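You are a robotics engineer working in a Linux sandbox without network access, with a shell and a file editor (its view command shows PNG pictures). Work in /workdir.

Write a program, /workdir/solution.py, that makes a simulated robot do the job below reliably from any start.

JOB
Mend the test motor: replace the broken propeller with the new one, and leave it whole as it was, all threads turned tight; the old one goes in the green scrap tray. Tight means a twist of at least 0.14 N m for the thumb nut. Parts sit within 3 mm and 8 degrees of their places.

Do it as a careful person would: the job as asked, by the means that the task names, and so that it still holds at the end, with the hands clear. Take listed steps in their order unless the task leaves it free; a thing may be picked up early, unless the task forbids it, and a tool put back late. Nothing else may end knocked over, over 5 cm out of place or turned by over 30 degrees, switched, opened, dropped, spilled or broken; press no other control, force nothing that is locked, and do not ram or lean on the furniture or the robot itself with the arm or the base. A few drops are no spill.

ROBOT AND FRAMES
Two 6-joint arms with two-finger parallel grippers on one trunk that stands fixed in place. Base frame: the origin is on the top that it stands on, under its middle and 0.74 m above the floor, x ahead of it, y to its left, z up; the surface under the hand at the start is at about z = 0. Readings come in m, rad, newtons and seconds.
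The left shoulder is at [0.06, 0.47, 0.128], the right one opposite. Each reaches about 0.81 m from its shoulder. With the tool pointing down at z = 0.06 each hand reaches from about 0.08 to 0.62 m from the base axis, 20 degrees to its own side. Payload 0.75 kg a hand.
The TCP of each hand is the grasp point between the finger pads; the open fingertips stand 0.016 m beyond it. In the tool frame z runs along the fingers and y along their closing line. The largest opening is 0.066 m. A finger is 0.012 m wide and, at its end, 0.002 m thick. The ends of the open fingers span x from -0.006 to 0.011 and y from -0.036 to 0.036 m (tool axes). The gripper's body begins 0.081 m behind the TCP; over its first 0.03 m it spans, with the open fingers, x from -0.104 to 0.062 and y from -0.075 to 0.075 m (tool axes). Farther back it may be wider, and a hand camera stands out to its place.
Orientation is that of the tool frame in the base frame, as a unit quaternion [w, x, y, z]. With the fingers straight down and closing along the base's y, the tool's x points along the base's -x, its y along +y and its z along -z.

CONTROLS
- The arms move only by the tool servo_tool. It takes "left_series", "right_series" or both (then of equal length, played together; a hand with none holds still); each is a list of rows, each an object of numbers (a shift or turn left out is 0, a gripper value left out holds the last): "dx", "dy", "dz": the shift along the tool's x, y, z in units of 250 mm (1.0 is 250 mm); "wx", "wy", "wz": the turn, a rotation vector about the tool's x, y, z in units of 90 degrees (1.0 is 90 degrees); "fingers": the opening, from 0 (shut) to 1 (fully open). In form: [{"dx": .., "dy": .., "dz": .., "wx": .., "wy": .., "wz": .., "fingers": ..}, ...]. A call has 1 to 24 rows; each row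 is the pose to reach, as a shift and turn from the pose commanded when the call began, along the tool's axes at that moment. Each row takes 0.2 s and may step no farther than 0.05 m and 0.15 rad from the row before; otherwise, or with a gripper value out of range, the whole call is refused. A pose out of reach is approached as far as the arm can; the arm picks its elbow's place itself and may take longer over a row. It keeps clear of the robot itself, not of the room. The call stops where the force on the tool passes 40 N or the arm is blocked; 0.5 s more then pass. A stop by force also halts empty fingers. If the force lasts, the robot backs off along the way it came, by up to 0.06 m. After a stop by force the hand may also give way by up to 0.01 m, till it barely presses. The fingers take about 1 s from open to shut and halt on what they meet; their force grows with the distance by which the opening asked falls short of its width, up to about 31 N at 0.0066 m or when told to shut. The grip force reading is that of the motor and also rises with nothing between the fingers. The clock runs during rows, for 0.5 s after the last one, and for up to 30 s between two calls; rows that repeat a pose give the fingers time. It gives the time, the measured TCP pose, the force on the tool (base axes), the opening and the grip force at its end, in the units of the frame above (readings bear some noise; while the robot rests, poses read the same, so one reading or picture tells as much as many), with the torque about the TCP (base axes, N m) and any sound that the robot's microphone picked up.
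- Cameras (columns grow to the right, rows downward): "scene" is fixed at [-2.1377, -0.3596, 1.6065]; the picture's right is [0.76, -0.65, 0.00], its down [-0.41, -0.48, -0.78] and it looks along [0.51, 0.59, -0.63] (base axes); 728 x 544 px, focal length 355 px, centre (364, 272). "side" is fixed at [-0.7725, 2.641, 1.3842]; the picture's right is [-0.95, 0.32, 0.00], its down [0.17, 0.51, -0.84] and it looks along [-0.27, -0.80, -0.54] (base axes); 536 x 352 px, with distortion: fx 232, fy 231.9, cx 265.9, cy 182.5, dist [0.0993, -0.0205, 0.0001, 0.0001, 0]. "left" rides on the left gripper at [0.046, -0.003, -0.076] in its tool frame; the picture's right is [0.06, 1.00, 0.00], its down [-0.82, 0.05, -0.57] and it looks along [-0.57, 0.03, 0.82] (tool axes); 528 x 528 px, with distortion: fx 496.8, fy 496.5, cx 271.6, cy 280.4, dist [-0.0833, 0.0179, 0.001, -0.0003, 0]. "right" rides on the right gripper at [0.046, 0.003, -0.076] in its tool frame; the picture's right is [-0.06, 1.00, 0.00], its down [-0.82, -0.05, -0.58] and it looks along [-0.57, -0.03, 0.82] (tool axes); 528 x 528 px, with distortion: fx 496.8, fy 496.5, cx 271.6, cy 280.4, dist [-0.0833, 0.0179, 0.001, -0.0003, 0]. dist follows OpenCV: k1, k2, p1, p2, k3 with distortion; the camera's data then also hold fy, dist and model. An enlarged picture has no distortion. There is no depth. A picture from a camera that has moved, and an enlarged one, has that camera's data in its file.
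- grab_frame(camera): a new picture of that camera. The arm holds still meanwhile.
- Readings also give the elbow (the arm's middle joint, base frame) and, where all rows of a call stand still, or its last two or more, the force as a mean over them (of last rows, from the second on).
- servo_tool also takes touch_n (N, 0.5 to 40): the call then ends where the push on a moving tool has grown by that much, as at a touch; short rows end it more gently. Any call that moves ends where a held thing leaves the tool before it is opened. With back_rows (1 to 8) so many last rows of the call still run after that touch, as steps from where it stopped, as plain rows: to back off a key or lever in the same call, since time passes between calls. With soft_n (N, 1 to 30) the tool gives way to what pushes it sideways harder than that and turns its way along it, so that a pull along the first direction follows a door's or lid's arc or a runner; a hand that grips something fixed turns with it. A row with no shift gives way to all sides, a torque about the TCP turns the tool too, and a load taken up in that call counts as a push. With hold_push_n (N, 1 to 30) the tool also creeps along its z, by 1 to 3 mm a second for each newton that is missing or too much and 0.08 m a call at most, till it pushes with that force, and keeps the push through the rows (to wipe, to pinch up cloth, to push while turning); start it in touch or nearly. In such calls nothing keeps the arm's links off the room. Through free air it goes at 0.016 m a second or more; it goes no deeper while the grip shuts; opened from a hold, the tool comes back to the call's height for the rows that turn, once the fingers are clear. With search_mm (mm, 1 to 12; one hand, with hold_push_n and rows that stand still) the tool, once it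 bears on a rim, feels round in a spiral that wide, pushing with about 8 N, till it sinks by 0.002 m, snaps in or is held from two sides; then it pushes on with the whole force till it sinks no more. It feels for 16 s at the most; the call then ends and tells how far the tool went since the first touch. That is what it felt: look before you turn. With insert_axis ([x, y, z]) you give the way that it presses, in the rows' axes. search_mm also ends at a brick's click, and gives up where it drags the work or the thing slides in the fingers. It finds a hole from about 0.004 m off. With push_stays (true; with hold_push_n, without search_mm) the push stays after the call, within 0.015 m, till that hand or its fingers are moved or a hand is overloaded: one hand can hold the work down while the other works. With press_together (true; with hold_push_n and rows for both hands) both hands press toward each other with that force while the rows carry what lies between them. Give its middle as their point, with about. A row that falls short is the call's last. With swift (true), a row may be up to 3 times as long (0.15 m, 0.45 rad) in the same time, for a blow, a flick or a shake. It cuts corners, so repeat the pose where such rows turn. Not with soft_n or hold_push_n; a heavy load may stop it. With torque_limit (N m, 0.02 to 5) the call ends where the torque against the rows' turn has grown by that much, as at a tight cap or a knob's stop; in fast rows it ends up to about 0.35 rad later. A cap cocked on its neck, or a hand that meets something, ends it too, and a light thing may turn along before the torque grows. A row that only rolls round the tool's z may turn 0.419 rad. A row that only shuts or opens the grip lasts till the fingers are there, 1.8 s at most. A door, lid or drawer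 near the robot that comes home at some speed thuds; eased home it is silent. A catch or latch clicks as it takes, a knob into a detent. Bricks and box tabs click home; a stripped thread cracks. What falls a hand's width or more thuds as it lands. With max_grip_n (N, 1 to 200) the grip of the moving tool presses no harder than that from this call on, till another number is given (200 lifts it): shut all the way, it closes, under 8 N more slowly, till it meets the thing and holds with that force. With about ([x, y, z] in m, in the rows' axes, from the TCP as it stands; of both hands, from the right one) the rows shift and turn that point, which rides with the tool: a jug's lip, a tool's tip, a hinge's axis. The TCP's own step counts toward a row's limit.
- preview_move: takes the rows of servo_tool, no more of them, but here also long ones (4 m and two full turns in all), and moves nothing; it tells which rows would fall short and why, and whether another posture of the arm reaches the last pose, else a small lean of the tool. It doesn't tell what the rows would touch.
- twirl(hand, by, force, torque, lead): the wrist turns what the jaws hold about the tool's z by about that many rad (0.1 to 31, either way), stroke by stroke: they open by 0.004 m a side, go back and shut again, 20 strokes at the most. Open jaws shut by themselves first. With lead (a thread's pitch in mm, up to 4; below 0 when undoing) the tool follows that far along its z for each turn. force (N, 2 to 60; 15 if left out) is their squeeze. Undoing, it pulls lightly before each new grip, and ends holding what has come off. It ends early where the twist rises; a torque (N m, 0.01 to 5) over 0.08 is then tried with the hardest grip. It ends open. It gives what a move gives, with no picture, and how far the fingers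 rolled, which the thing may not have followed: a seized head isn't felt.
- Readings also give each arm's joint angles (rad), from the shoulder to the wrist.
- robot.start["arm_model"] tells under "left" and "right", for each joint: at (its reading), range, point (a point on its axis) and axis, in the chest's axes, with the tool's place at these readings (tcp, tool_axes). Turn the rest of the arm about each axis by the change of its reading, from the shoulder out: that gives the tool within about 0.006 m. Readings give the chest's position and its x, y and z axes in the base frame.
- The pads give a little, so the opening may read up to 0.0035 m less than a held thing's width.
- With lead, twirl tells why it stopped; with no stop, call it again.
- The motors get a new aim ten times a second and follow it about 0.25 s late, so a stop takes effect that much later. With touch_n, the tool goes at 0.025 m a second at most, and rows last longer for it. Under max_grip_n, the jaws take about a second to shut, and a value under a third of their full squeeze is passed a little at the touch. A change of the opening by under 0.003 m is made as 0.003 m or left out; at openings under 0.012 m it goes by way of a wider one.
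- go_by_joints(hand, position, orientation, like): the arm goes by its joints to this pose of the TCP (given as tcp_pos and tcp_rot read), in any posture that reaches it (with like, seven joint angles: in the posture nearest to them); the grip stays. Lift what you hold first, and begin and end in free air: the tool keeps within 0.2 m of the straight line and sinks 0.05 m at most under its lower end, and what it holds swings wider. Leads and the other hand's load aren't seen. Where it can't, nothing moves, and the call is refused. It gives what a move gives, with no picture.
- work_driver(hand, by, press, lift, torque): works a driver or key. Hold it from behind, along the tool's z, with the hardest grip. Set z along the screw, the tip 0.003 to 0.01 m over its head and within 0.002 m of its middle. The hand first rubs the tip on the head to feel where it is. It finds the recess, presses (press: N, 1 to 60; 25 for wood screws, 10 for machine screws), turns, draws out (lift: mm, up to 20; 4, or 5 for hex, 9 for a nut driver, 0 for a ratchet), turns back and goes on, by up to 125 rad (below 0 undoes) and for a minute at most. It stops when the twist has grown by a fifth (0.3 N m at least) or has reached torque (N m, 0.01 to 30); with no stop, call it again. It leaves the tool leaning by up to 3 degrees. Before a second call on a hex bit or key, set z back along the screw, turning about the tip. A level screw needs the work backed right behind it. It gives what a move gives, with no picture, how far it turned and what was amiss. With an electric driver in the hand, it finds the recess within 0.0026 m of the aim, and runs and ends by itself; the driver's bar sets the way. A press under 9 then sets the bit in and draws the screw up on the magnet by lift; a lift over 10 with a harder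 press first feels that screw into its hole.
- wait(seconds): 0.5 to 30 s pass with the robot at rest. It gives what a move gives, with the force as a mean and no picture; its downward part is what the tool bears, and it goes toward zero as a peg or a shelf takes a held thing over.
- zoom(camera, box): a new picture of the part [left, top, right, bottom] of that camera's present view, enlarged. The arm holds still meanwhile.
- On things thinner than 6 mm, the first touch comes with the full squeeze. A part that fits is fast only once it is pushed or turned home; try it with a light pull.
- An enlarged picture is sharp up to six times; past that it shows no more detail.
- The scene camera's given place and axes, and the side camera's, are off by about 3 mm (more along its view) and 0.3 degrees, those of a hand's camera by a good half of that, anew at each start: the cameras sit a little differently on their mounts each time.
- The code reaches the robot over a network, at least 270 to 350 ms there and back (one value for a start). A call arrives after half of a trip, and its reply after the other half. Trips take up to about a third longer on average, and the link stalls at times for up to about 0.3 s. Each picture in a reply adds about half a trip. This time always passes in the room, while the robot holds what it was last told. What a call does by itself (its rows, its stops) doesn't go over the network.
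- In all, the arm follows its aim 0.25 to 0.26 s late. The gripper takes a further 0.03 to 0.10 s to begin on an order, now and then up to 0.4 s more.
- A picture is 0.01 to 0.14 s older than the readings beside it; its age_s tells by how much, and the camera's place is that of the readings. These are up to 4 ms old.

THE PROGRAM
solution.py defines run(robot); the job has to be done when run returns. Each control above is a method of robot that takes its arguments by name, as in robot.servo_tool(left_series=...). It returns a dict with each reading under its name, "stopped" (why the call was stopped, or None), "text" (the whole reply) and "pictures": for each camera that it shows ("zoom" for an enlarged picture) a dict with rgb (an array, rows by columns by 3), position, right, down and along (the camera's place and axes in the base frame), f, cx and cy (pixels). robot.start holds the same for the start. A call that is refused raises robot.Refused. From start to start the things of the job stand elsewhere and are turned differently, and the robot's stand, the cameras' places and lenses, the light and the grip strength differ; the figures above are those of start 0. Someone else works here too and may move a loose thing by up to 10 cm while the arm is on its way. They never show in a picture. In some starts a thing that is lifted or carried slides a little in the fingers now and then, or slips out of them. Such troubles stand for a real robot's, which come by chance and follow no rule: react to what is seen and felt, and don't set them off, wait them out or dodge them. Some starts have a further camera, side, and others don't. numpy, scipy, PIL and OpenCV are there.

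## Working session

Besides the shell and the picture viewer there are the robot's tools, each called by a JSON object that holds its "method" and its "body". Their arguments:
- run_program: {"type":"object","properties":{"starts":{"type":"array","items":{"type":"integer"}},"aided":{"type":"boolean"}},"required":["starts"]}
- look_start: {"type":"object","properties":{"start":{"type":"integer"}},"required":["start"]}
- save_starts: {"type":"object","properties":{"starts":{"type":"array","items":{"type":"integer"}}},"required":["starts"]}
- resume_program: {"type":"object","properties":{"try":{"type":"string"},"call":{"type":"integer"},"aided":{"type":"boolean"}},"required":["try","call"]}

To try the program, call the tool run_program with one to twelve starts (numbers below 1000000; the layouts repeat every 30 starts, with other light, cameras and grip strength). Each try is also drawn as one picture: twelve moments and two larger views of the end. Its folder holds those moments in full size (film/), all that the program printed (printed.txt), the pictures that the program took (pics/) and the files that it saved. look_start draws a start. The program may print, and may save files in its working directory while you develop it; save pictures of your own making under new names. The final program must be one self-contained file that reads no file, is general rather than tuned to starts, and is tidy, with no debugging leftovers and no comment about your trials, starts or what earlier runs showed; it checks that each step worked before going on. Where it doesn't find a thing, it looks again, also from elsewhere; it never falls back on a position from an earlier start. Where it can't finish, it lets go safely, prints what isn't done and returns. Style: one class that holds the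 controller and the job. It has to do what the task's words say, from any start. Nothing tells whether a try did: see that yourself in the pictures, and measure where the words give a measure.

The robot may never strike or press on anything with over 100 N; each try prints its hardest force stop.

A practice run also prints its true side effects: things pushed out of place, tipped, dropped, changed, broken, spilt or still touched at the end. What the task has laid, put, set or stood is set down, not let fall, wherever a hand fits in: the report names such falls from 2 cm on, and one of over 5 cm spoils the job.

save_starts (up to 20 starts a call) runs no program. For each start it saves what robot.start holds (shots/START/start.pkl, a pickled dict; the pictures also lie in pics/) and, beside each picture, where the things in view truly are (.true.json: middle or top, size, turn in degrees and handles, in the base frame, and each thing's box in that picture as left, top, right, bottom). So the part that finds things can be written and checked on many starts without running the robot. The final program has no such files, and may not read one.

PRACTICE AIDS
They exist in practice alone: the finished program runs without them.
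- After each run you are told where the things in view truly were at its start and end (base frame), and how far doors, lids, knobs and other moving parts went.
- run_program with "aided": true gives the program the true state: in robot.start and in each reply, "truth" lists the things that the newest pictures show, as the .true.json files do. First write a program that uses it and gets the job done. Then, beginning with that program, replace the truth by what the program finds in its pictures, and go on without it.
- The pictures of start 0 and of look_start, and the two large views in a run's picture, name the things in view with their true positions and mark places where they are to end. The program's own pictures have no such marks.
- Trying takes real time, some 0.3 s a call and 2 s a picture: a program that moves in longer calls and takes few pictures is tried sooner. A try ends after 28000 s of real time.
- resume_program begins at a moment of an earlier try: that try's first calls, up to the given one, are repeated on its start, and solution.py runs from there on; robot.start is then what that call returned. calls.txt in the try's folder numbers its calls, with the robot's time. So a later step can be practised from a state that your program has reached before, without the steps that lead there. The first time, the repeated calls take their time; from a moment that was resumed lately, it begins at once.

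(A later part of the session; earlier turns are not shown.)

```bash
cd /workdir && cat src/40_bench.py
```

```text
    # ----------------------------------------------------------- work on the bench

    def obstacles(self):
        """Points of the firm things (the stand, and the leaflet that leans behind it) and of the loose ones."""
        base = np.mgrid[-1:1:16j, -1:1:16j].reshape(2, -1).T * BASE[:2]
        firm = [np.c_[base, np.full(len(base), BASE[3])], LEAFLET @ self.heading,
                ring(0.036, 0.07), ring(0.022, PLATE_HIGH), ring(0.016, SHAFT_TOP)]
        if self.on_shaft:
            firm += [np.linspace([x, -BLADE, 0.125], [x, BLADE, 0.125], 30) for x in (-0.012, 0.012)]
        cells = BENCH[::3, ::3][self.taken[::3, ::3]]
        loose = np.c_[cells, np.full(len(cells), UNKNOWN)]
        for name in RINGS:
            if name in self.place and name not in self.held.values() and name not in self.on_shaft:
                loose[np.hypot(*(loose - self.place[name])[:, :2].T) < 0.027, 2] = HEIGHT[name]
        return np.vstack(firm) @ self.heading.T + self.stand, loose

    @staticmethod
    def opening(name):
        return min(2 * RADIUS[name] + 0.021, FULL_GAP)

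    def room(self, points, pose, name):
        """By how much the hand at this pose, open for that part, clears these points."""
        x, y, z = ((points - pose[0]) @ pose[1]).T
        back = np.clip(TIP + 0.002 - z, 0, 0.055)
        fingers = np.max([np.abs(x - 0.0025) - 0.009 - 0.12 * back,
                          np.abs(y) - self.opening(name) / 2 - 0.002 - 0.92 * back, z - TIP], 0)
        body = np.max([x - 0.067, -0.107 - x, np.abs(y) - 0.08, z + 0.07], 0)
        return np.minimum(fingers, body).min(initial=1)

    def cramp(self, hand, seat, firm, loose):
        """How cramped a seat is for setting the held part down and taking it up again; infinite if it will not do."""
        name = self.held[hand]
        size = [BLADE if name in PROPELLERS else RADIUS[name], RADIUS[name]]
        grasps = [chain(seat, invert(grip)) for grip in (self.grip[hand], GRIP)]
        rooms = np.array([(np.abs((np.vstack([firm, loose]) - seat[0]) @ seat[1][:, :2]) - size).max(1).min()]
                         + [self.room(points, grasp, name) for points in (firm, loose) for grasp in grasps])
        return max(0.018 - rooms.min(), 0) if (rooms > [0.003] * 3 + [-0.006] * 2).all() else np.inf

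    def above(self, hand, seat):
        """The hand's pose high over a seat, or None if it cannot work there."""
        if not self.reaches(hand, (seat[0] + [-0.008, 0, 0.02], seat[1] @ DOWN)):
            return None
        return self.highest(hand, seat[0] + [0.008, 0, CARRY], seat[1] @ DOWN)

    def free_place(self, hand):
        """A free seat for the held part before the stand, within reach of each hand that has to get there.

        The lane between the stand and the tray, which both hands reach, is kept for passing things on.
        """
        name = self.held[hand]
        hands = {hand, "left" if name == "old" else "right"}
        wish = self.stand + ([-0.17, 0.105, 0] if "left" in hands else [-0.145, -0.02, 0])
        spots = np.mgrid[0.12:0.45:0.008, -0.52:0.4:0.008, 0:1].reshape(3, -1).T
        costs = np.linalg.norm(spots - wish, axis=1) + 2 * np.maximum(spots[:, 1] - wish[1] - 0.02, 0)
        things, best, least = self.obstacles(), None, np.inf
        for k in np.argsort(costs):
            for yaw in (0,) if name in PROPELLERS else (0, np.pi / 2, -np.pi / 2):
                seat, cost = (spots[k], turn(UP * yaw)), costs[k] + 0.06 * abs(yaw)
                cost += 12 * self.cramp(hand, seat, *things) if cost < least else 0
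                if (cost < least and all(self.above(each, seat) for each in hands)
                        and self.reaches(hand, chain(seat, invert(self.grip[hand])))):
                    best, least = seat, cost
        if not best:
            raise RuntimeError(f"there is no room for the {TITLE[name]}")
        return best

    def view_of(self, hand, place, height=0.2):
        """Go to where the hand's camera looks down on a place and take a picture; None if it is out of reach."""
        if hand == "left":
            self.anchor_left()
        poses = [self.highest(hand, np.r_[place[0] - back, place[1], height], turn([0, lean, 0]) @ DOWN)
                 for back, lean in ((0.07, 0), (0.03, 0.2), (-0.01, 0.4), (-0.04, 0.55), (0.11, 0), (0.15, 0))]
        if not any(poses):
            return None
        self.travel(hand, max(filter(None, poses), key=lambda pose: min(pose[0][2], height - 0.03)))
        view = self.look(hand)
        self.map_bench(view)
        return view

    def sight(self, hand, name, place):
        """The pose of a loose part, if a look at this place shows it."""
        view = self.view_of(hand, place)
        pose = view and self.find_part(view, name, self.place[name])
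        if view and not pose and name in PROPELLERS and not self.on_shaft:
            pose = self.find_blades(view, name)
            view = pose and self.view_of(hand, pose[0])
            if view:
                pose = self.find_part(view, name, pose[0] * [1, 1, 0]) or self.find_blades(view, name)
        return pose

    def seek(self, first, name):
        """Look for a loose part where it was last, then farther and farther off, with one hand and the other."""
        farthest = self.stand[0] + 0.07
        offsets = sorted(np.mgrid[-0.33:0.12:0.11, -0.28:0.3:0.14, 0:1].reshape(3, -1).T, key=np.linalg.norm)
        places = np.minimum(self.place[name], [farthest, 1, 1]) + offsets
        for some in (places[:9], places[9:]):
            for hand in (first, OTHER[first]):
                for place in some[(some[:, 0] > 0.04) & (some[:, 0] <= farthest) & (some[:, 1] > self.wall + 0.1)]:
                    try:
                        pose = self.sight(hand, name, place)
                    except RuntimeError:        # the robot itself is in the way of this view
                        self.regain()
                        continue
                    if pose:
                        self.place[name] = self.seat_of(name, pose)[0]
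                        return pose
        raise RuntimeError(f"the {TITLE[name]} is nowhere to be seen")

    @staticmethod
    def seat_of(name, pose):
        """The upright frame on what bears a part, at the place where it is gripped, whichever way it lies."""
        axis = pose[1][:, 2]
        if not on_its_side(pose):
            return pose if axis[2] > 0 else turned_over(name, pose)
        heading = pose[1][:, 0] if name in PROPELLERS else axis
        return pose[0] + LYING[name][1] * axis - LYING[name][2] * UP, turn(UP * np.arctan2(heading[1], heading[0]))

    def grasps(self, name, pose, style):
        """The hand's poses round a part in one style: a lean about the closing line, a roll, a place along a blade."""
        lean, roll, along = style
        place, axes = raised(self.seat_of(name, pose), (LYING[name][2] - 0.008) * on_its_side(pose))
        any_way = name not in PROPELLERS and not on_its_side(pose)
        frames = [axes @ turn(UP * yaw)
                  for yaw in np.radians([0, 30, -30, 60, -60, 90, -90, 135, 180, 225] if any_way else [0, 180])]
        return [chain((place + along * frame[:, 0], frame @ turn([roll, lean, 0])),
                      invert((GRIP[0] - [0.01 * lean, 0, 0], DOWN))) for frame in frames]

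    def styles(self, name, pose):
        """The styles in which a part may be taken, the best first; a hub that the fingers keep missing is left out."""
        rolls = (0, -0.35, 0.35) if name == "cone" and on_its_side(pose) else (0,)
        styles = [(lean, roll, 0) for lean in LEANS for roll in rolls]
        if name not in PROPELLERS:
            return styles
        blades = [(lean, 0, along) for lean in LEANS for along in (0.045, -0.045, 0.07, -0.07)]
        return blades if self.misses % 3 == 2 else styles[:1] + blades + styles if on_its_side(pose) else styles + blades

    def grasp_for(self, hand, name, pose):
        """The hand's pose for taking a part, and its style: as upright as the firm things allow, with the most room."""
        (firm, loose), seat = self.obstacles(), self.seat_of(name, pose)[0]
        if (np.abs((seat - self.stand) @ self.heading)[:2] < BASE[:2]).all():
            firm = firm[np.abs(firm[:, 2] - BASE[3]) > 1e-4]
        others = loose[np.hypot(*(loose - seat)[:, :2].T) > 2.4 * RADIUS[name]]
        for style in self.styles(name, pose):
            grasps = self.grasps(name, pose, style)
            if len(grasps) > 2:                 # after a miss, the fingers come from another side
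                grasps = grasps[self.misses * 5 % 7:] + grasps[:self.misses * 5 % 7]
                grasps.sort(key=lambda grasp: -min(self.room(np.vstack([firm, others]), grasp, name), 0.008))
            for grasp in grasps:
                way = [grasp, drawn_back(grasp, 0.1 * any(style[:2]))]
                if all(self.room(firm, each, name) > 0 and self.reaches(hand, each) for each in way):
                    return grasp, style
        return None

    def holds(self, hand, name):
        """Whether the fingers are as far apart as that part is wide; a blade may be thin."""
        width = 2 * RADIUS[name]
        return (0.001 if name in PROPELLERS else width - 0.005) < self.gap(hand) < width + 0.003

    def take(self, hand, name, grasp, pose):
        """Shut the fingers, which stand at the grasp, on a part at this pose; they set it square between them."""
        self.set_gap(hand, 0, max_grip_n=200)
        if not self.holds(hand, name):
            self.misses += 1
            raise RuntimeError(f"the fingers missed the {TITLE[name]}")
        place, axes = chain(invert(grasp), pose)
        self.held[hand], self.grip[hand] = name, (place, turn([0, np.arctan2(axes[0, 2], axes[2, 2]), 0]))
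        self.misses = 0

    def let_go(self, hand, gap):
        self.set_gap(hand, gap)
        self.held[hand] = None

    def pick(self, hand, name):
        """Find a loose part and take it up, with the other hand where this one cannot get at it."""
        for hand in (hand, OTHER[hand]):
            pose = self.seek(hand, name)
            grasp, style = self.grasp_for(hand, name, pose) or (None, None)
            if grasp:
                break
        else:
            self.misses += 1
            raise RuntimeError(f"no hand can get at the {TITLE[name]}")
        print('   PICK', hand, name, style, np.degrees(np.arccos(pose[1][2, 2])).round())  # DEV
        slanted, hover = any(style[:2]), max(HEIGHT[name] + 0.008, 0.036)
        self.travel(hand, drawn_back(grasp, 0.1 if slanted else hover), gap=self.opening(name))
        try:
            if slanted:
                self.move(hand, drawn_back(grasp, hover), speed=0.06)
            if name in PROPELLERS and (style[2] or on_its_side(pose)):
                self.pinch_blade(hand, name, pose, grasp, style)
            else:
                self.reach_down(hand, name, pose, grasp, style)
            self.move(hand, drawn_back(self.pose(hand), 0.03), speed=0.04)
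        finally:
            if slanted:
                self.move(hand, drawn_back(grasp, 0.1), speed=0.06)
        place, axes = self.seat_of(name, pose)
        reach = [BLADE + 0.015 if name in PROPELLERS else 2.4 * RADIUS[name], 2.4 * RADIUS[name]]
        if place[2] < 0.012:
            self.taken &= ~(np.abs((BENCH - place[:2]) @ axes[:2, :2]) < reach).all(2)

    def reach_down(self, hand, name, pose, grasp, style):
        """From just above a part, go down round it, looking twice, and take it."""
        def aim_at(seen):
            if not seen:
                self.misses += 1
                raise RuntimeError(f"the {TITLE[name]} is not where it was")
            self.place[name] = self.seat_of(name, seen)[0]
            aim = min(self.grasps(name, seen, style), key=lambda other: np.abs(other[1] - grasp[1]).sum())
            if np.hypot(*(aim[0] - grasp[0])[:2]) > 0.025 or np.abs(aim[1] - grasp[1]).max() > 0.35:
                raise RuntimeError(f"the {TITLE[name]} has been moved")
            return aim

        view = self.look(hand)
        pose = self.find_part(view, name, self.place[name]) or self.fit_part(view, name, pose, (0.01, 0.005, 0.03))
        grasp = aim_at(pose)
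        way = [drawn_back(grasp, by) for by in (max(HEIGHT[name] - 0.002, 0.026), 0.004)]
        self.follow(hand, self.line(hand, way, 0.04), touch_n=12)
        pose = self.fit_part(self.look(hand), name, pose, (0.003, 0.002, 0.02))
        grasp = aim_at(pose)
        self.settle(hand, grasp, sideways=0.002, lean=0.022, tries=3)
        self.take(hand, name, grasp, pose)

    def pinch_blade(self, hand, name, pose, grasp, style):
        """Take a propeller whose hub is not to be had by a blade, with the fingertips down on the bench."""
        view, tips = self.look(hand), chain(grasp, GRIP)[0]
        x, y = np.moveaxis((BENCH - tips[:2]) @ upright(yaw_of(hand, grasp[1]))[:2, :2], 2, 0)
        blade = self.colour(self.plan(view, 0.01, view["cover"])[0], name) & (np.abs(x) < 0.015) & (np.abs(y) < 0.028)
        print('   blade', blade.sum(), blade.any() and np.median(y[blade]))  # DEV
        if blade.sum() < 15:
            self.misses += 1
            raise RuntimeError(f"the {TITLE[name]} is not where it was")
        aim = grasp[0] + grasp[1][:, 1] * np.median(y[blade]), grasp[1]
        self.follow(hand, self.line(hand, [drawn_back(aim, by) for by in (0.03, -0.016)], 0.025), touch_n=7)
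        self.take(hand, name, grasp, self.seat_of(name, pose))
        if on_its_side(pose) and not style[0]:  # it is to be laid down aslant, so that it tips flat
            self.grip[hand] = self.grip[hand][0], self.grip[hand][1] @ turn([0.6, 0, 0])

    def hand_over(self, giver):
        """Pass a part that lay the wrong way up to the other hand, which takes it from its top."""
        taker, name = OTHER[giver], self.held[giver]
        way = np.array([0.0, SIDE[taker], 0])
        meet = MEET, np.array([[-1, 0, 0], np.cross(way, [-1, 0, 0]), way]).T
        grip, spins = (BLADE_GRIP, (0, np.pi)) if name in PROPELLERS else (GRIP, (np.pi / 2, -np.pi / 2))
        part = chain(meet, grip)
        offer = max((chain((part[0], part[1] @ turn(UP * spin)), invert(self.grip[giver])) for spin in spins),
                    key=lambda pose: chain(pose, self.mount[giver])[0] @ [-0.1, 0, 1])
        self.anchor_left()
        waiting = {giver: (MEET + 0.17 * way, DOWN), taker: (MEET - 0.2 * way, DOWN)}
        self.travel(giver, waiting[giver])
        self.fly(taker, waiting[taker], FULL_GAP)
        self.move(giver, offer)
        try:
            self.move(taker, drawn_back(meet, 0.1))
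            for by in (0.045, 0.02, 0):
                part = self.find_offered(taker, name, part)
                aim = chain(part, invert(grip))
                self.move(taker, drawn_back(aim, by), speed=0.05)
            self.take(taker, name, aim, part)
            self.let_go(giver, FULL_GAP)
        finally:
            if not self.held[taker]:
                self.set_gap(taker, FULL_GAP)
            for hand in sorted(waiting, key=lambda each: bool(self.held[each])):
                self.move(hand, drawn_back(self.pose(hand), 0.06), speed=0.08)
            for hand in waiting:
                self.move(hand, waiting[hand])

    def find_offered(self, hand, name, guess):
        """The pose of a part in the other hand. The picture is read as if the part stood on the bench."""
        view, spot = self.look(hand), np.array([0.3, 0, 0])
        shift = chain((spot, np.eye(3)), invert(guess))
        view["pose"] = chain(shift, view["pose"])
        for seat in sorted(self.guesses(view, name, 0), key=lambda g: np.linalg.norm(g[0] - spot))[:2]:
            pose = self.fit_part(view, name, seat, (0.01, 0.015, 0.05), share=0.55)
            if pose and np.linalg.norm(pose[0] - spot) < 0.05:
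                print('   offered', (pose[0] - spot) * 1000, np.degrees(turn_of(pose[1])))  # DEV
                return chain(invert(shift), pose)
        raise RuntimeError(f"the {hand} hand does not see the {TITLE[name]} in the other one")

    def fetch(self, wanted, name):
        """Get a loose part into that hand, the right way up and squarely gripped."""
        for _ in range(8):
            hand = next((hand for hand, held in self.held.items() if held == name), None)
            if not hand:
                self.pick(wanted, name)
                continue
            place, axes = self.grip[hand]
            if axes[2, 2] > (0.6 if name in RINGS else -0.5):
                self.hand_over(hand)
            elif (hand != wanted or axes[2, 2] > -0.985 or np.linalg.norm(place - GRIP[0]) > 0.008
                  or self.gap(hand) < 2 * RADIUS[name] - 0.005):
                self.park(hand)
            else:
                return
        raise RuntimeError(f"the {hand} hand gets no good grip on the {TITLE[name]}")

    def set_down(self, hand, pose, gap):
        """Lower the held part to this pose till it touches, let go and rise."""
        goal = chain(pose, invert(self.grip[hand]))
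        self.move(hand, raised(goal, 0.06))
        self.move(hand, raised(goal, 0.014), speed=0.08)
        self.shift(hand, np.arange(1, 9)[:, None] * -0.0035 * UP, touch_n=6)
        foot = chain(self.pose(hand), self.grip[hand])[0]
        if foot[2] > pose[0][2] + 0.007:
            self.shift(hand, np.arange(1, 7)[:, None] * -0.0035 * UP, touch_n=8)
            foot = chain(self.pose(hand), self.grip[hand])[0]
        if foot[2] > pose[0][2] + 0.016:
            raise RuntimeError(f"something is under the {TITLE[self.held[hand]]}")
        self.place[self.held[hand]] = np.r_[foot[:2], pose[0][2]]
        self.let_go(hand, gap)
        self.move(hand, raised(self.pose(hand), 0.06), speed=0.08)

    def park(self, hand):
        """Stand the held part on a free place, which is looked at first."""
        name, (place, axes) = self.held[hand], self.grip[hand]
        if axes[2, 2] > -0.75:      # the hand cannot lean far enough: a ring is left to tip flat, all else lies as it lay
            points = np.vstack(self.hulls(name)) @ axes.T + place
            axes = turn([0, -0.58 * np.sign(axes[0, 2]) * (name in RINGS and axes[2, 2] < 0.6), 0]) @ DOWN
            middle, up = points.mean(0), axes[:, 2]
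            self.grip[hand] = middle - up * ((middle - points) @ up).max(), axes
        seat = self.free_place(hand)
        for _ in range(4):
            self.travel(hand, self.above(hand, seat))
            view = self.look(hand)
            self.fit_grip(view)
            self.map_bench(view)
            self.grip[hand] = self.grip[hand][0], axes
            looked_at, seat = seat, self.free_place(hand)
            if np.linalg.norm(gap_between(looked_at, seat)) < 0.03:
                break
        else:
            raise RuntimeError(f"there is no room for the {TITLE[name]}")
        self.taken |= np.linalg.norm(BENCH - seat[0][:2], axis=2) < RADIUS[name]
        self.set_down(hand, seat, self.opening(name))

    def locate_tray(self):
        """Look at the tray with the left hand, from where it is thought to be."""
        for offset in ((0, 0.1), (0, 0.1), (-0.05, 0), (0, -0.1), (0.08, 0.1), (0, 0.2)):
            view = self.view_of("left", self.place["tray"] + np.r_[offset, 0] - [0.1, 0, 0], 0.26)
            pose, sure = self.find_tray(view) if view else (None, False)
            if pose:
                self.place["tray"] = pose[0]
            if sure:
                return pose, view
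        raise RuntimeError("the scrap tray is nowhere to be seen")

    def lay_in_tray(self):
        pose, view = self.locate_tray()
        self.fit_grip(view)
        self.grip["left"] = self.grip["left"][0], DOWN
        self.travel("left", raised(chain(pose, invert(self.grip["left"])), 0.12))
        rgb, seen = self.plan(self.look("left"), TRAY[2] / 2)
        inside = (np.abs((BENCH - pose[0][:2]) @ pose[1][:2, :2]) < TRAY[:2] / 2 - 0.012).all(2)
        print('   green', self.colour(rgb, "tray")[seen & inside].mean(), (seen & inside).sum())  # DEV
        if self.colour(rgb, "tray")[seen & inside].mean() < 0.75:
            raise RuntimeError("the scrap tray is not where it was")
        self.set_down("left", raised(pose, 0.004), 2 * RADIUS["old"] + 0.007)

    def is_in_tray(self):
        """Look whether the broken propeller lies in the tray."""
        (middle, axes), _ = self.locate_tray()
        hub, along = self.seek("left", "old")
        ends = (hub - middle + np.outer([-BLADE, BLADE], along[:, 0])) @ axes
        print('   in tray', ends * 1000)  # DEV
        return (np.abs(ends[:, :2]) < TRAY[:2] / 2 + 0.008).all()
```

```bash
cd /workdir && cat src/50_shaft.py src/60_job.py src/90_dev.py full.py drop.py off.py
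```

```text
    # ------------------------------------------------------------ work on the shaft

    def watch(self):
        """A picture from the right hand, with the hand's pose corrected by the stand and the held part measured."""
        view = self.look("right")
        view["grip"] = bool(self.held["right"]) and self.fit_grip(view)
        view["tracked"] = self.track(view)
        return view

    def on_axis(self, name, z):
        """A part's pose on the shaft, with its foot at that height. Turned so, the fingers miss the blades."""
        return self.stand + UP * z, turn(UP * -np.pi / 2 * (name not in ("nut", "cone"))) @ self.heading

    def foot(self):
        return chain(self.pose("right"), self.grip["right"])[0][2]

    def face_stand(self, gap=None):
        """Come before the stand and make sure of the hand's pose there."""
        for offset in ([-0.05, 0, 0.2], [-0.08, 0, 0.2], [-0.07, -0.04, 0.2]):
            self.travel("right", (self.stand + offset, DOWN), gap)
            view = self.watch()
            if view["tracked"]:
                return view
            self.locate_stand(self.stand)
        raise RuntimeError("the test stand is not clearly seen")

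    def locate_stand(self, near):
        """Look for the stand from several sides of a place. A held part hides what is straight ahead."""
        for aside in (-0.05, -0.11, 0.03, -0.2, 0.1):
            view = self.view_of("right", near + [-0.08, aside, 0], 0.24)
            if view and self.find_stand(view):
                return
        raise RuntimeError("the test stand is nowhere to be seen")

    def seen_on_shaft(self, view, name):
        """The pose of the topmost part on the shaft as fitted to the picture, or None if it is not there."""
        cover = view["cover"].copy()
        if name != "cone":
            shaft = np.vstack([ring(SHAFT_R, SEAT[name] + HEIGHT[name]), ring(SHAFT_R, SHAFT_TOP)])
            self.paint(cover, view, view["pose"], shaft + self.stand, 9, 2)
        for lift in (0, 0.004, 0.008, 0.013, 0.019, 0.025):
            pose = self.fit_part(view, name, self.on_axis(name, SEAT[name] + lift), (0.0003, 0.003, 0.002), cover, 0.7)
            if pose and np.hypot(*(pose[0] - self.stand)[:2]) < 0.002:
                return pose
        return self.askew_cone(view) if name == "cone" else None

    def askew_cone(self, view):
        """The pose of the cone where it hangs askew over the shaft's tip, or None."""
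        guesses = [(self.stand + UP * (CONE_SEAT + 0.002), turn(UP * heading) @ turn([0, tilt, 0]))
                   for tilt in (0.25, 0.6) for heading in np.radians(np.arange(0, 360, 30))]
        fits = [self.rate_part(view, "cone", guess, (0.005, 0.005, 0.15)) for guess in guesses]
        pose, good, seen = max(fits, key=lambda fit: 2 * fit[1] - fit[2])
        print('   askew', good, seen, (pose[0] - self.stand) * 1000, pose[1][:, 2])  # DEV
        on_tip = np.linalg.norm(pose[0] - guesses[0][0]) < 0.025 and pose[1][2, 2] > 0.5
        return pose if on_tip and good >= 26 and good > 0.7 * seen else None

    def inspect(self, name):
        """Look whether that part is the topmost on the shaft, and how it sits there."""
        pose = self.seen_on_shaft(self.face_stand(FULL_GAP), name)
        square = bool(pose and pose[1][2, 2] > 0.996)
        self.on_shaft = [part for part in self.on_shaft if part != name] + [name] * square
        print('   ON SHAFT', name, pose and ((pose[0] - self.stand) * 1000, np.degrees(turn_of(pose[1]))))  # DEV
        if not square:
            return pose
        foot = pose[0][2] if pose[0][2] > SEAT[name] + 0.0025 else SEAT[name]
        return self.stand + UP * foot, turn(UP * turn_of(pose[1])[2])

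    def close_in(self, name, pose):
        """From before the stand, bring the open fingers round a part on the shaft; they close across its tilt."""
        axis = pose[1][:, 2]
        if name not in self.on_shaft:
            pose = pose[0] + 0.015 * (axis - UP), turn(UP * np.angle((axis[0] + 1j * axis[1]) ** 2) / 2)
        goal = chain(pose, invert(NUT_GRIP if name == "nut" else GRIP))
        self.move("right", (np.r_[goal[0][:2], CLEAR + 0.006], goal[1]), raised(goal, 0.018),
                  speed=0.08, gap=self.opening(name))
        if not self.watch()["tracked"]:
            raise RuntimeError("the test stand is not where it was")
        self.move("right", raised(goal, 0.002), speed=0.04)
        self.watch()
        self.settle("right", goal)
        return goal

    def draw_off(self, name):
        """Pull the held part straight up, clear of the shaft."""
        self.on_shaft = [part for part in self.on_shaft if part != name]
        for _ in range(4):
            self.follow("right", self.line("right", [raised(self.pose("right"), SHAFT_TOP + 0.013 - self.foot())], 0.03))
            if self.foot() > SHAFT_TOP + 0.004 and self.holds("right", name):
                return
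        raise RuntimeError(f"the {TITLE[name]} did not come off")

    def stroke(self, to, gap, step=0.41, **options):
        """Set the fingers and roll the wrist to that angle; shut fingers follow the thread."""
        by = to - self.read_joints("right")[5]
        lead = self.read_pose("right")[1].T @ UP * -PITCH * by / (2 * np.pi) * (gap == 0)
        rows = [dict(self.row((lead * share, np.eye(3))), wz=float(by * share / (np.pi / 2)), fingers=gap / FULL_GAP)
                for share in np.linspace(0, 1, int(abs(by) / step) + 2)]
        stopped = self.call("servo_tool", right_series=rows, **options)["stopped"]
        if gap == 0 and not self.holds("right", "nut"):
            raise RuntimeError("the fingers are not on the thumb nut")
        return stopped

    def new_grip(self, angle, foot):
        """Let go of the nut, roll back to that angle, and keep the open fingers centred on it."""
        self.stroke(angle, 0.04)
        self.held["right"] = None
        view = self.watch()
        if not view["tracked"]:
            raise RuntimeError("the test stand is not where it was")
        goal = self.stand + UP * (foot + NUT_GRIP[0][2]), upright(yaw_of("right", self.pose("right")[1]))
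        self.settle("right", goal, sideways=0.0018, upward=0.0028)
        return view

    def is_free(self):
        """Whether the nut in the fingers follows a light pull; if not, the pull is taken back."""
        before = self.pose("right")[0][2]
        self.shift("right", [UP * 0.004, UP * 0.008])
        if self.pose("right")[0][2] > before + 0.003:
            return True
        self.shift("right", [UP * -0.004, UP * -0.008])
        return False

    def unscrew(self, foot):
        """Turn the nut off its thread, stroke by stroke; it ends in the fingers."""
        for _ in range(14):
            self.new_grip(SWEEP, min(foot, SEAT["nut"] + THREAD))
            self.stroke(-SWEEP, 0, max_grip_n=200)
            foot += PITCH * SWEEP / np.pi
            if foot > SEAT["nut"] + THREAD and self.is_free():
                self.held["right"], self.grip["right"] = "nut", NUT_GRIP
                return
        raise RuntimeError("the thumb nut does not come off its thread")

    def screw_on(self, foot):
        """Run the nut down its thread, stroke by stroke, and turn it tight."""
        for _ in range(12):
            self.new_grip(-SWEEP, foot)
            self.truth('nut')  # DEV
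            foot = max(foot - PITCH * SWEEP / np.pi, SEAT["nut"])
            if self.stroke(SWEEP, 0, step=0.26, max_grip_n=200, torque_limit=0.08) and self.tighten():
                return
        raise RuntimeError("the thumb nut does not get tight")

    def tighten(self):
        """Turn the nut on slowly; whether it stops the wrist with the full twist twice in a row."""
        for _ in range(2):
            self.new_grip(0.5, SEAT["nut"])
            self.truth('nut', 'washer', 'new', 'plate')  # DEV
            if not self.stroke(1.2, 0, step=0.05, max_grip_n=200, torque_limit=TWIST):
                return False
        return True

    def hold_above(self, name):
        """The hand's pose with the part above the shaft's tip; it makes up for most of the part's lean."""
        place, axes = self.grip["right"]
        lean = np.cross(axes[:, 2], DOWN[:, 2])
        return chain(self.on_axis(name, SHAFT_TOP + 0.012), invert((place, turn(0.4 * lean) @ axes)))

    def over_shaft(self, name):
        """Hold the part just above the shaft's tip, true to its axis."""
        goal = self.hold_above(name)
        self.move("right", (goal[0] + [-0.015, 0, 0.018], goal[1]), goal, speed=0.08)
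        view = self.watch()
        if not (view["tracked"] and view["grip"]):
            raise RuntimeError(f"the {TITLE[name]} is not clearly seen over the shaft")
        self.settle("right", self.hold_above(name), sideways=0.0013, upward=0.007, tries=4)

    def slide_down(self, name, depth):
        """Lower the held part till its foot is at that height.

        Where it sticks, it circles toward the shaft's axis; once its bore is on the shaft, it is also pushed harder.
        """
        entry = SHAFT_TOP - CONE_BORE * (name == "cone")
        aim = mark = self.foot()
        stalls = 0
        while self.foot() > depth + 0.002 and stalls < (2 if self.foot() < depth + 0.005 else 6):
            lead = 0.01 + 0.003 * stalls * (self.foot() < entry - 0.004)
            step = np.clip(self.foot(), depth + 0.006, SHAFT_TOP + 0.002) - lead - aim
            stopped = None
            if step < -0.002:
                stopped = self.follow("right", self.line("right", [raised(self.pose("right"), step)], 0.015))
                aim += step
            if self.foot() < mark - 0.004:
                mark, stalls = self.foot(), 0
            elif not stopped:
                off = (self.stand - chain(self.pose("right"), self.grip["right"])[0]) * [1, 1, 0]
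                circle = np.tile(ring(0.003 + 0.0008 * stalls, 0, 12), (2, 1))[:16]
                stopped = self.shift("right", off + np.vstack([circle, np.zeros((2, 3))]))
                stalls += 1
            if stopped:
                raise RuntimeError(f"the {TITLE[name]} was stopped on its way down the shaft")
        return self.foot() < depth + 0.006

    def thread_on(self, name):
        """Get the held part's bore onto the shaft and lower it as far as it slides."""
        self.face_stand()
        for _ in range(4):
            self.over_shaft(name)
            if self.slide_down(name, SEAT[name] + THREAD * (name == "nut")):
                self.on_shaft.append(name)
                return
            self.draw_off(name)
        raise RuntimeError(f"the {TITLE[name]} does not go onto the shaft")

    def push_home(self):
        """Press on the cone's shoulders with the half-shut fingers till it snaps into its catch."""
        above = chain(self.on_axis("cone", SEAT["cone"] + 0.043), invert(GRIP))
        for force in (24, 28, 32):
            self.move("right", above, speed=0.06)
            self.watch()
            self.settle("right", above, sideways=0.0015, upward=0.005, tries=4)
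            self.set_gap("right", 0.027)
            self.shift("right", np.arange(1, 25)[:, None] * -0.0025 * UP, touch_n=force)
            self.set_gap("right", FULL_GAP)
            self.look("right"); self.truth('cone')  # DEV
            if self.snapped:
                return
        raise RuntimeError("the spinner cone does not snap home")

    # --------------------------------------------------------------------- the job

    def survey(self):
        """Find the test stand, calibrate the right hand on it, and map the bench before it."""
        self.locate_stand(AHEAD)
        self.wall = self.stand[1] - WALL
        self.place["new"] = self.stand + [-0.06, -0.2, PEG_LEVEL]
        self.place["tray"] = self.stand + [-0.04, 0.23, 0]
        for aside in (0.03, -0.16):
            self.view_of("right", np.array([0.24, self.stand[1] + aside, 0]), 0.22)
        self.seek("right", "new")

    def anchor_left(self):
        """Calibrate the left hand on the stand, once."""
        for offset in ([-0.15, 0.12, 0.2], [-0.12, 0.15, 0.2], [-0.09, 0.17, 0.2], [-0.17, 0.09, 0.18]):
            pose = self.highest("left", self.stand + offset, upright(np.arctan2(-offset[1], -offset[0])))
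            if pose and not self.left_anchored:
                self.travel("left", pose, FULL_GAP)
                self.left_anchored = self.find_stand(self.look("left"))
        if not self.left_anchored:
            raise RuntimeError("the left hand does not see the test stand")

    def take_off(self, name, pose):
        """Take the topmost part off the shaft, where it was seen at this pose."""
        grasp = self.close_in(name, pose)
        if name == "nut":
            self.unscrew(pose[0][2])
        else:
            self.take("right", name, grasp, pose)
        self.draw_off(name)

    def strip(self, name, again):
        """Take a part off the shaft and stand it on the bench."""
        pose = name not in self.held.values() and self.inspect(name)
        if pose:
            self.take_off(name, pose)
        elif name not in self.place and name not in self.held.values():
            raise RuntimeError(f"the {TITLE[name]} is not seen on the shaft")
        self.fetch("right", name)
        self.park("right")

    def scrap(self, name, again):
        """Carry the broken propeller to the tray with the left hand."""
        if again and name not in self.held.values() and self.is_in_tray():
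            return
        self.fetch("left", name)
        self.lay_in_tray()
        if not self.is_in_tray():
            raise RuntimeError("the broken propeller is not inside the scrap tray")

    def build(self, name, again):
        """Put a part on the shaft and make it fast."""
        if again and self.held["right"] == name and name not in self.on_shaft:
            self.park("right")
        pose = self.inspect(name) if again and name not in self.held.values() else None
        if pose and name == "nut":
            self.close_in(name, pose)
        elif name != "cone" or name not in self.on_shaft or not pose or pose[0][2] > SEAT[name] + 0.004:
            if pose:
                self.take_off(name, pose)
            self.fetch("right", name)
            self.thread_on(name)
        if name == "nut":
            self.screw_on(pose[0][2] if pose else SEAT[name] + THREAD)
        self.let_go("right", self.opening(name))
        if name == "cone":
            self.push_home()
        self.rise("right")
        pose = self.inspect(name)
        self.truth('new', 'washer', 'nut', 'cone', 'test stand')  # DEV
        miss = gap_between(self.on_axis(name, SEAT[name]), pose) if name in self.on_shaft else np.ones(6)
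        if miss[2] > 0.001 or (name == "new" and abs(miss[5]) > 0.08):
            raise RuntimeError(f"the {TITLE[name]} does not sit in its place")

    def regain(self):
        """After a mishap: see what the hands still hold, open the empty ones and take both up."""
        for hand in ("right", "left"):
            name = self.held[hand]
            if name and not self.holds(hand, name):
                self.place[name], self.held[hand] = self.pose(hand)[0] * [1, 1, 0], None
            if not self.held[hand] and self.gap(hand) < 0.045:
                self.set_gap(hand, self.gap(hand) + 0.016)
            self.rise(hand)

    def attempt(self, step, name):
        """Do a step of the job, starting it anew after a mishap."""
        for count in range(8):
            try:
                if count:
                    self.regain()
                return step(name, count > 0)
            except (RuntimeError, self.robot.Refused) as error:
                trouble = error
                print(f"Trouble: {error}.")
        raise RuntimeError(trouble)

    def withdraw(self):
        """Set down what is still held, and take the hands clear."""
        self.regain()
        for hand in self.held:
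            if self.held[hand]:
                self.park(hand)
        for hand in self.held:
            self.retire(hand)

    def work(self):
        steps = [(f"taking off the {TITLE[name]}", self.strip, name) for name in ("cone", "nut", "washer", "old")]
        steps.append(("scrapping the broken propeller", self.scrap, "old"))
        steps += [(f"fitting the {TITLE[name]}", self.build, name) for name in ("new", "washer", "nut", "cone")]
        try:
            self.attempt(lambda *_: self.survey(), None)
            while steps:
                self.attempt(*steps[0][1:])
                steps.pop(0)
            print("The motor is mended.")
        except RuntimeError:
            print("Not done: " + ", ".join(step[0] for step in steps) + ".")
        try:
            self.withdraw()
        except (RuntimeError, self.robot.Refused) as error:
            print(f"The hands are not clear: {error}.")


import pickle, time, os
np.set_printoptions(precision=2, suppress=True, linewidth=200)
class Dev(MotorRepair):
    log = []; rec = []; quiet = False
    sabotage = None
    def call(self, name, **a):
        h = 'left' if 'left_series' in a else 'right'
        rows = a.get(h + '_series', [])
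        if self.sabotage and self.held[h] and len(rows) > 7 and len(a) == 1 and 'fingers' not in rows[0] and self.sabotage(self.held[h], h):
            k = np.random.RandomState(int(self.now['clock'] * 1000)).randint(1, len(rows) - 2)
            rows = rows[:k] + [dict(r, fingers=1.0) for r in rows[k:k + 2]]
            r = super().call(name, **{h + '_series': rows}); self.ncall += 1
            print('DROP', self.held[h], (self.pose(h)[0] - self.stand) * 1000, 'heard' in r['text'])
            self.play[h] = np.zeros(6); self.set_gap(h, 0)
            return dict(r, stopped='injected slip')
        r = super().call(name, **a)
        self.ncall = getattr(self, 'ncall', 0) + 1
        h = a.get('hand') or ('left' if 'left_series' in a else 'right')
        self.rec.append(dict(n=self.ncall, hand=h, args=a, q=self.joints(h), pose=self.pose(h), F=r[h + '_contact_force'], T=r[h + '_torque'], play=self.play[h].copy(), stopped=r['stopped']))
        if self.quiet: return r
        p, R = self.pose(h); tail = ' | '.join(r['text'].split('chest axes')[-1].strip().split('\n')[1:])
        n = len(a.get(h + '_series', [])); o = {k: v for k, v in a.items() if 'series' not in k and k != 'hand'}
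        s = self.stand if self.stand is not None else np.zeros(3)
        print(f"#{self.ncall} [{r['clock']:.0f}] {name[:5]} {h[0]}{n} {o or ''} p={np.round((p - s) * 1000, 1)} r={np.round(np.degrees(turn_of(R @ DOWN.T)), 1)} F={r[h + '_contact_force']} q={np.round(self.joints(h)[:5]*1000).astype(int)} Tz={r[h + '_torque'][2]} gap={r[h + '_finger_gap'] * 1000:.1f} gf={r[h + '_grasp_force']} j7={r[h + '_joint angles'][6]} {tail}")
        return r
    def follow(self, hand, path, gap=None, **o):
        q0, p0 = self.joints(hand), self.play[hand].copy()
        r = super().follow(hand, path, gap, **o)
        self.rec[-1].update(q0=q0, play0=p0, goal=path[-1], play1=self.play[hand].copy(), held=self.held[hand])
        return r
    def look(self, hand):
        self.ncall = getattr(self, 'ncall', 0) + 1
        real = self.robot; log = self.log; me = self
        class Spy:
            def grab_frame(s, camera):
                r = real.grab_frame(camera=camera)
                raw = dict(r['pictures'][camera]); raw['png'] = cv2.imencode('.png', raw.pop('rgb'), [cv2.IMWRITE_PNG_COMPRESSION, 1])[1]
                log.append(dict(pic=raw, hand=hand, tag=str(me.ncall), state=pickle.dumps(me.state()), truth=r.get('truth')))
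                print(f'#{me.ncall} look {len(log) - 1}')
                return r
        self.robot = Spy()
        try: return super().look(hand)
        finally: self.robot = real
    def fit_grip(self, view):
        ok = super().fit_grip(view); h = view['hand']; g = self.grip[h]
        print('   grip', ok, self.held[h], g[0] * 1000, 'lean', np.degrees(g[1][:2, 2]), 'yaw', np.degrees(np.arctan2(g[1][1, 0], -g[1][0, 0])).round(1))
        self.truth(TITLE[self.held[h]])
        return ok
    def zoom(self, hand, box):
        r = self.robot.zoom(camera=hand, box=box); self.ncall += 1
        self.log.append(dict(pic=dict(r['pictures']['zoom']), hand=hand, tag=str(self.ncall), state=pickle.dumps(self.state()), truth=r.get('truth')))
    def state(self):
        d = {k: v for k, v in self.__dict__.items() if k not in ('robot', 'now', 'sabotage')}
        d['taken'] = np.packbits(self.taken)
        d['now'] = {k: v for k, v in self.now.items() if k not in ('pictures', 'text', 'truth')}
        return d
    def mark(self, name):
        pickle.dump(self.state(), open(f'state_{name}.pkl', 'wb')); print('MARK', name, 'call', self.ncall)
    def truth(self, *names):
        for t in (self.log[-1]['truth'] or []):
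            if any(n in t['name'] for n in names): print('   TRUTH', t['name'], t.get('centre'), 'yaw', t.get('yaw'), 'tilt', t.get('tilt'), t.get('foot_top_z'))
    @classmethod
    def load(cls, robot, path, index=None):
        d = pickle.load(open(path, 'rb'))
        s = cls.__new__(cls); s.__dict__.update(d if index is None else pickle.loads(d[index]['state'])); s.robot = robot
        s.taken = np.unpackbits(s.taken)[:BENCH[..., 0].size].reshape(BENCH.shape[:2]) > 0
        s.now.update({k: v for k, v in robot.start.items() if k != 'pictures'}); return s
    def save(self):
        pickle.dump(self.log, open('log.pkl', 'wb'))
def run(robot):
    import traceback, contextlib
    with open('trace.txt', 'w') as f, contextlib.redirect_stdout(f):
        try:
            experiment(robot)
        except Exception:
            print('!' + ' < '.join(f'{x.name}:{x.lineno}' for x in traceback.extract_tb(__import__('sys').exc_info()[2])[:1:-1]), traceback.format_exc().strip().split('\n')[-1])
    print(''.join(l for l in open('trace.txt') if l[0] not in '# M')[-900:])
    pickle.dump(Dev.log, open('log.pkl', 'wb')); pickle.dump(Dev.rec, open('rec.pkl', 'wb'))
def experiment(robot):
    Dev(robot).work()
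def experiment(robot):
    j = Dev(robot); rs = np.random.RandomState(int(abs(robot.start['right_tcp_pos'][1]) * 1e4) + 1)
    plan = {(n, phase): rs.randint(1, 3) for n in ('cone', 'nut', 'washer', 'old', 'new') for phase in (0, 1) if rs.rand() < 0.45}
    plan['new', 1] = 1
    def sab(n, h):
        key = (n, int(h == 'left' if n == 'old' else 'old' not in j.on_shaft))
        if plan.get(key):
            plan[key] -= 1
            return plan[key] == 0
    j.sabotage = sab
    j.work()
"""offline helpers: rebuild a controller from a logged picture"""
import pickle,glob,importlib.util,numpy as np,cv2
src=''.join(open(f).read() for f in sorted(glob.glob('/workdir/src/[0-7]*.py')))
exec(compile(src,'sol','exec'),globals())
np.set_printoptions(precision=2,suppress=True,linewidth=200)
_C={}
def log(run):
    if run not in _C: _C[run]=pickle.load(open(glob.glob(f'/workdir/runs/{run}*')[0]+'/log.pkl','rb'))
    for e in _C[run]:
        if 'png' in e['pic']: e['pic']['rgb']=cv2.imdecode(e['pic'].pop('png'),1)
    return _C[run]
def load(run,i,**over):
    e=log(run)[i]; j=MotorRepair.__new__(MotorRepair); j.grip={}; j.heading=np.eye(3); j.wall=-np.inf; j.taken=np.zeros(BENCH.shape[:2],bool)
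    j.__dict__.update(pickle.loads(e['state'])); j.__dict__.update(over)
    if j.taken.dtype!=bool:
        bits=np.unpackbits(j.taken); n=len(bits)//BENCH.shape[1]; j.taken=np.zeros(BENCH.shape[:2],bool); j.taken[-n:]=bits[:n*BENCH.shape[1]].reshape(n,-1)>0
    return j,j.prepare(dict(e['pic']),e['hand']),e
def truth(e,name):
    for t in e['truth'] or []:
        if name in t['name']: return t
def draw(v,sc=2,box=None,text=''):
    found,seen,w,miss,cover,px=v['fit']; im=np.clip(255*(v['smooth'][:,:,::-1]/230).clip(0,1)**.7,0,255).astype(np.uint8)
    im=cv2.resize(im,None,fx=sc,fy=sc,interpolation=cv2.INTER_CUBIC)
    for p,s,ww,m in zip(px,seen,w,miss):
        if s: cv2.circle(im,tuple(np.round((p+.5)*sc-.5).astype(int)),1,(0,255,0) if ww>0 and abs(m)<1.5 else (255,0,255),-1)
    if box:
        c=np.clip((px.mean(0)*sc).astype(int),box,528*sc-box).astype(int); im=im[c[1]-box:c[1]+box,c[0]-box:c[0]+box].copy()
    cv2.putText(im,text,(4,16),0,0.5,(0,255,255),1); return im
def tile(ims,cols,out='/workdir/v/a.png'):
    h=max(i.shape[0] for i in ims); w=max(i.shape[1] for i in ims); rows=(len(ims)+cols-1)//cols
    M=np.zeros((rows*h,cols*w,3),np.uint8)
    for k,i in enumerate(ims):
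        r,c=divmod(k,cols); M[r*h:r*h+i.shape[0],c*w:c*w+i.shape[1]]=i
    cv2.imwrite(out,M)
```

```bash
cd /workdir && cat x20.py x21.py x18.py two.py maps.py res.py sh.sh; ls runs | tail -30; ls shots | head -40 | tr '\n' ' '
```

```text
from off import *
import json
j,v,e=load('033_start1',3); j.error['right'][:]=0; j.rest['right'][:]=0; j.taken[:]=False
for d in sorted(glob.glob('shots/*'),key=lambda s:int(s.split('/')[1]))[:30]:
    T={}
    for f in glob.glob(d+'/pics/*.true.json')+glob.glob(d+'/*.true.json'):
        x=json.load(open(f)); x=x if isinstance(x,list) else x.get('things',x)
        for t in x: T.setdefault(t['name'],t)
    if 'new propeller' not in T or 'motor test stand' not in T: print(d,'?'); continue
    j.stand=np.array(T['motor test stand']['centre'])*[1,1,0]; j.wall=j.stand[1]-WALL; j.on_shaft=[]
    n=T['new propeller']; pose=(np.array(n['centre'])-[0,0,.006],turn(UP*np.radians(n['yaw'])))
    g=j.grasp_for('right','new',pose)
    print(d[6:],(pose[0]-j.stand)[:2],n['yaw'],g and (g[1],round(np.degrees(yaw_of(g[0][1]))),round(j.room(j.obstacles()[0],g[0],'new'),3)),end=' | ')
import sys,time
from off import *
# free_place for the left hand holding the nut, in each logged state
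for run,i in (('035_start1',8),('035_start4',6)):
    j,v,e=load(run,i)
    for hand in ('left','right'):
        for name in ('nut','cone','new','old'):
            j.held={'left':None,'right':None}; j.held[hand]=name; j.grip[hand]=GRIP; t=time.process_time()
            try: s=j.free_place(hand); r=((s[0]-j.stand)*1000, np.degrees(turn_of(s[1]))[2], j.room_at(np.vstack(j.obstacles()),hand,s))
            except RuntimeError as x: r=x
            print(run,hand,name,r,round(time.process_time()-t,1))
from off import *
import io,contextlib,sys,off
rows=[]
for run in sys.argv[1:]:
    L=log(run)
    for i,e in enumerate(L):
        if not e['truth']: continue
        j=None
        for name in ('cone','nut','washer','old','new'):
            t=truth(e,TITLE[name])
            if not t or t['centre'][2]>0.05: continue
            if j is None: j,v,e=load(run,i)
            if j.stand is None or name in j.held.values(): continue
            c=np.array(t['centre']); lev=0.024 if name=='new' and c[2]>0.028 else 0
            px=j.project(v,v['pose'],c)
            if (px<30).any() or (px>498).any() or v['cover'][int(px[1]),int(px[0])] or np.linalg.norm(v['pose'][0]-c)>0.36: continue
            j.place.pop('new',None); j.place.pop('old',None)
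            with contextlib.redirect_stdout(io.StringIO()) as f: p=j.find_part(v,name,np.r_[c[:2],lev])
            txt=f.getvalue().replace('find_part','').replace('\n','|').replace('   ',' ')
            if p is None and t['tilt']==0: continue
            if name=='nut' and not t['tilt'] and 'step' in txt: rows.append(('step',-float(txt.split('step')[-1].split('|')[0])))
            if p is None: print(run,i,name,t['tilt'],'NONE',px.round(),txt); continue
            tilt=np.degrees(np.arccos(np.clip(p[1][2,2],-1,1))); d=(p[0]+p[1][:,2]*HEIGHT[name]/2-c)*1000
            bad=abs(tilt-t['tilt'])>5 and not (name in('washer','old') and abs(180-tilt-t['tilt'])<5)
            if bad or t['tilt'] or np.linalg.norm(d)>25: print(run,i,name,t['tilt'],'BAD'*int(bad),round(tilt),d.round(),txt)
            else:
                w=f.getvalue().split('way')[1].split(); rows.append((name,int(w[1])-int(w[2])))
    off._C.clear()
for name in ('cone','step','nut','washer','old','new'): print(name,np.sort([r[1] for r in rows if r[0]==name])[:8],sum(r[0]==name for r in rows))
import sys
from off import *
ims=[]
for a in sys.argv[2:]:
    run,i=a.split(':'); im=log(run)[int(i)]['pic']['rgb'][:,:,::-1]; im=cv2.resize((255*(im/np.percentile(im,99)).clip(0,1)**.8).astype(np.uint8),None,fx=.75,fy=.75,interpolation=cv2.INTER_AREA)
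    cv2.putText(im,a,(4,16),0,0.5,(0,255,255),1); ims.append(im)
tile(ims,int(sys.argv[1]))
import sys
from off import *
ims=[]
for a in sys.argv[1:]:
    run,i=a.split(':'); j,v,e=load(run,int(i)); j.map_bench(v)
    im=np.full(j.taken.shape+(3,),230,np.uint8); im[j.taken>0]=90
    for t in [t for t in e['truth'] or [] if 'centre' in t]:
        c=((np.array(t['centre'][:2])-BENCH[0,0])/CELL).astype(int); cv2.circle(im,(int(c[1]),int(c[0])),3,(0,0,255),-1)
    for n,p in j.place.items():
        c=((p[:2]-BENCH[0,0])/CELL).astype(int); cv2.putText(im,n,(int(c[1]),int(c[0])),0,0.4,(255,0,0),1)
    im=im[:, 130:680]; cv2.putText(im,a,(4,16),0,0.5,(0,120,0),1)
    ims+= [im, cv2.resize(v['rgb'][:,:,::-1],(im.shape[0],)*2)]
tile(ims,2 if len(ims)<7 else 4)
def experiment(robot):
    j = Dev.load(robot, '/workdir/runs/038_start17/log.pkl', 19); j.ncall = 66
    j.attempt(j.strip, 'nut')
    j.view_of('right', j.place['nut']); print('RESULT', [(t['centre'], t['tilt']) for t in j.log[-1]['truth'] if 'nut' in t['name']])
#!/bin/bash
# compact view of a run's print-out
f=$(ls -d runs/$1* | head -1)/trace.txt
sed -e 's/stopped in row \([0-9]*\) ([a-z]* hand): /STOP\1 /' -e 's/ F=\[[^]]*\]//' -e "s/'insert_axis': \[[^]]*\], *//" -e 's/ q=\[[^]]*\]//' -e 's/ gf=[0-9.]*//' -e 's/  */ /g' $f | cut -c1-${2:-160}
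031_start9
032_start11
032_start6
033_start0
033_start1
033_start2
033_start3
033_start4
033_start5
034_start1
034_start4
035_start1
035_start4
037_start1
038_start12
038_start14
038_start15
038_start17
038_start4
038_start5
038_start6
038_start7
039_start17
040_start17
041_start18
041_start19
041_start20
041_start21
041_start22
041_start23
0 1 10 11 12 13 14 15 16 17 18 19 2 20 21 22 23 24 25 26 27 28 29 3 4 5 6 7 8 9 
```

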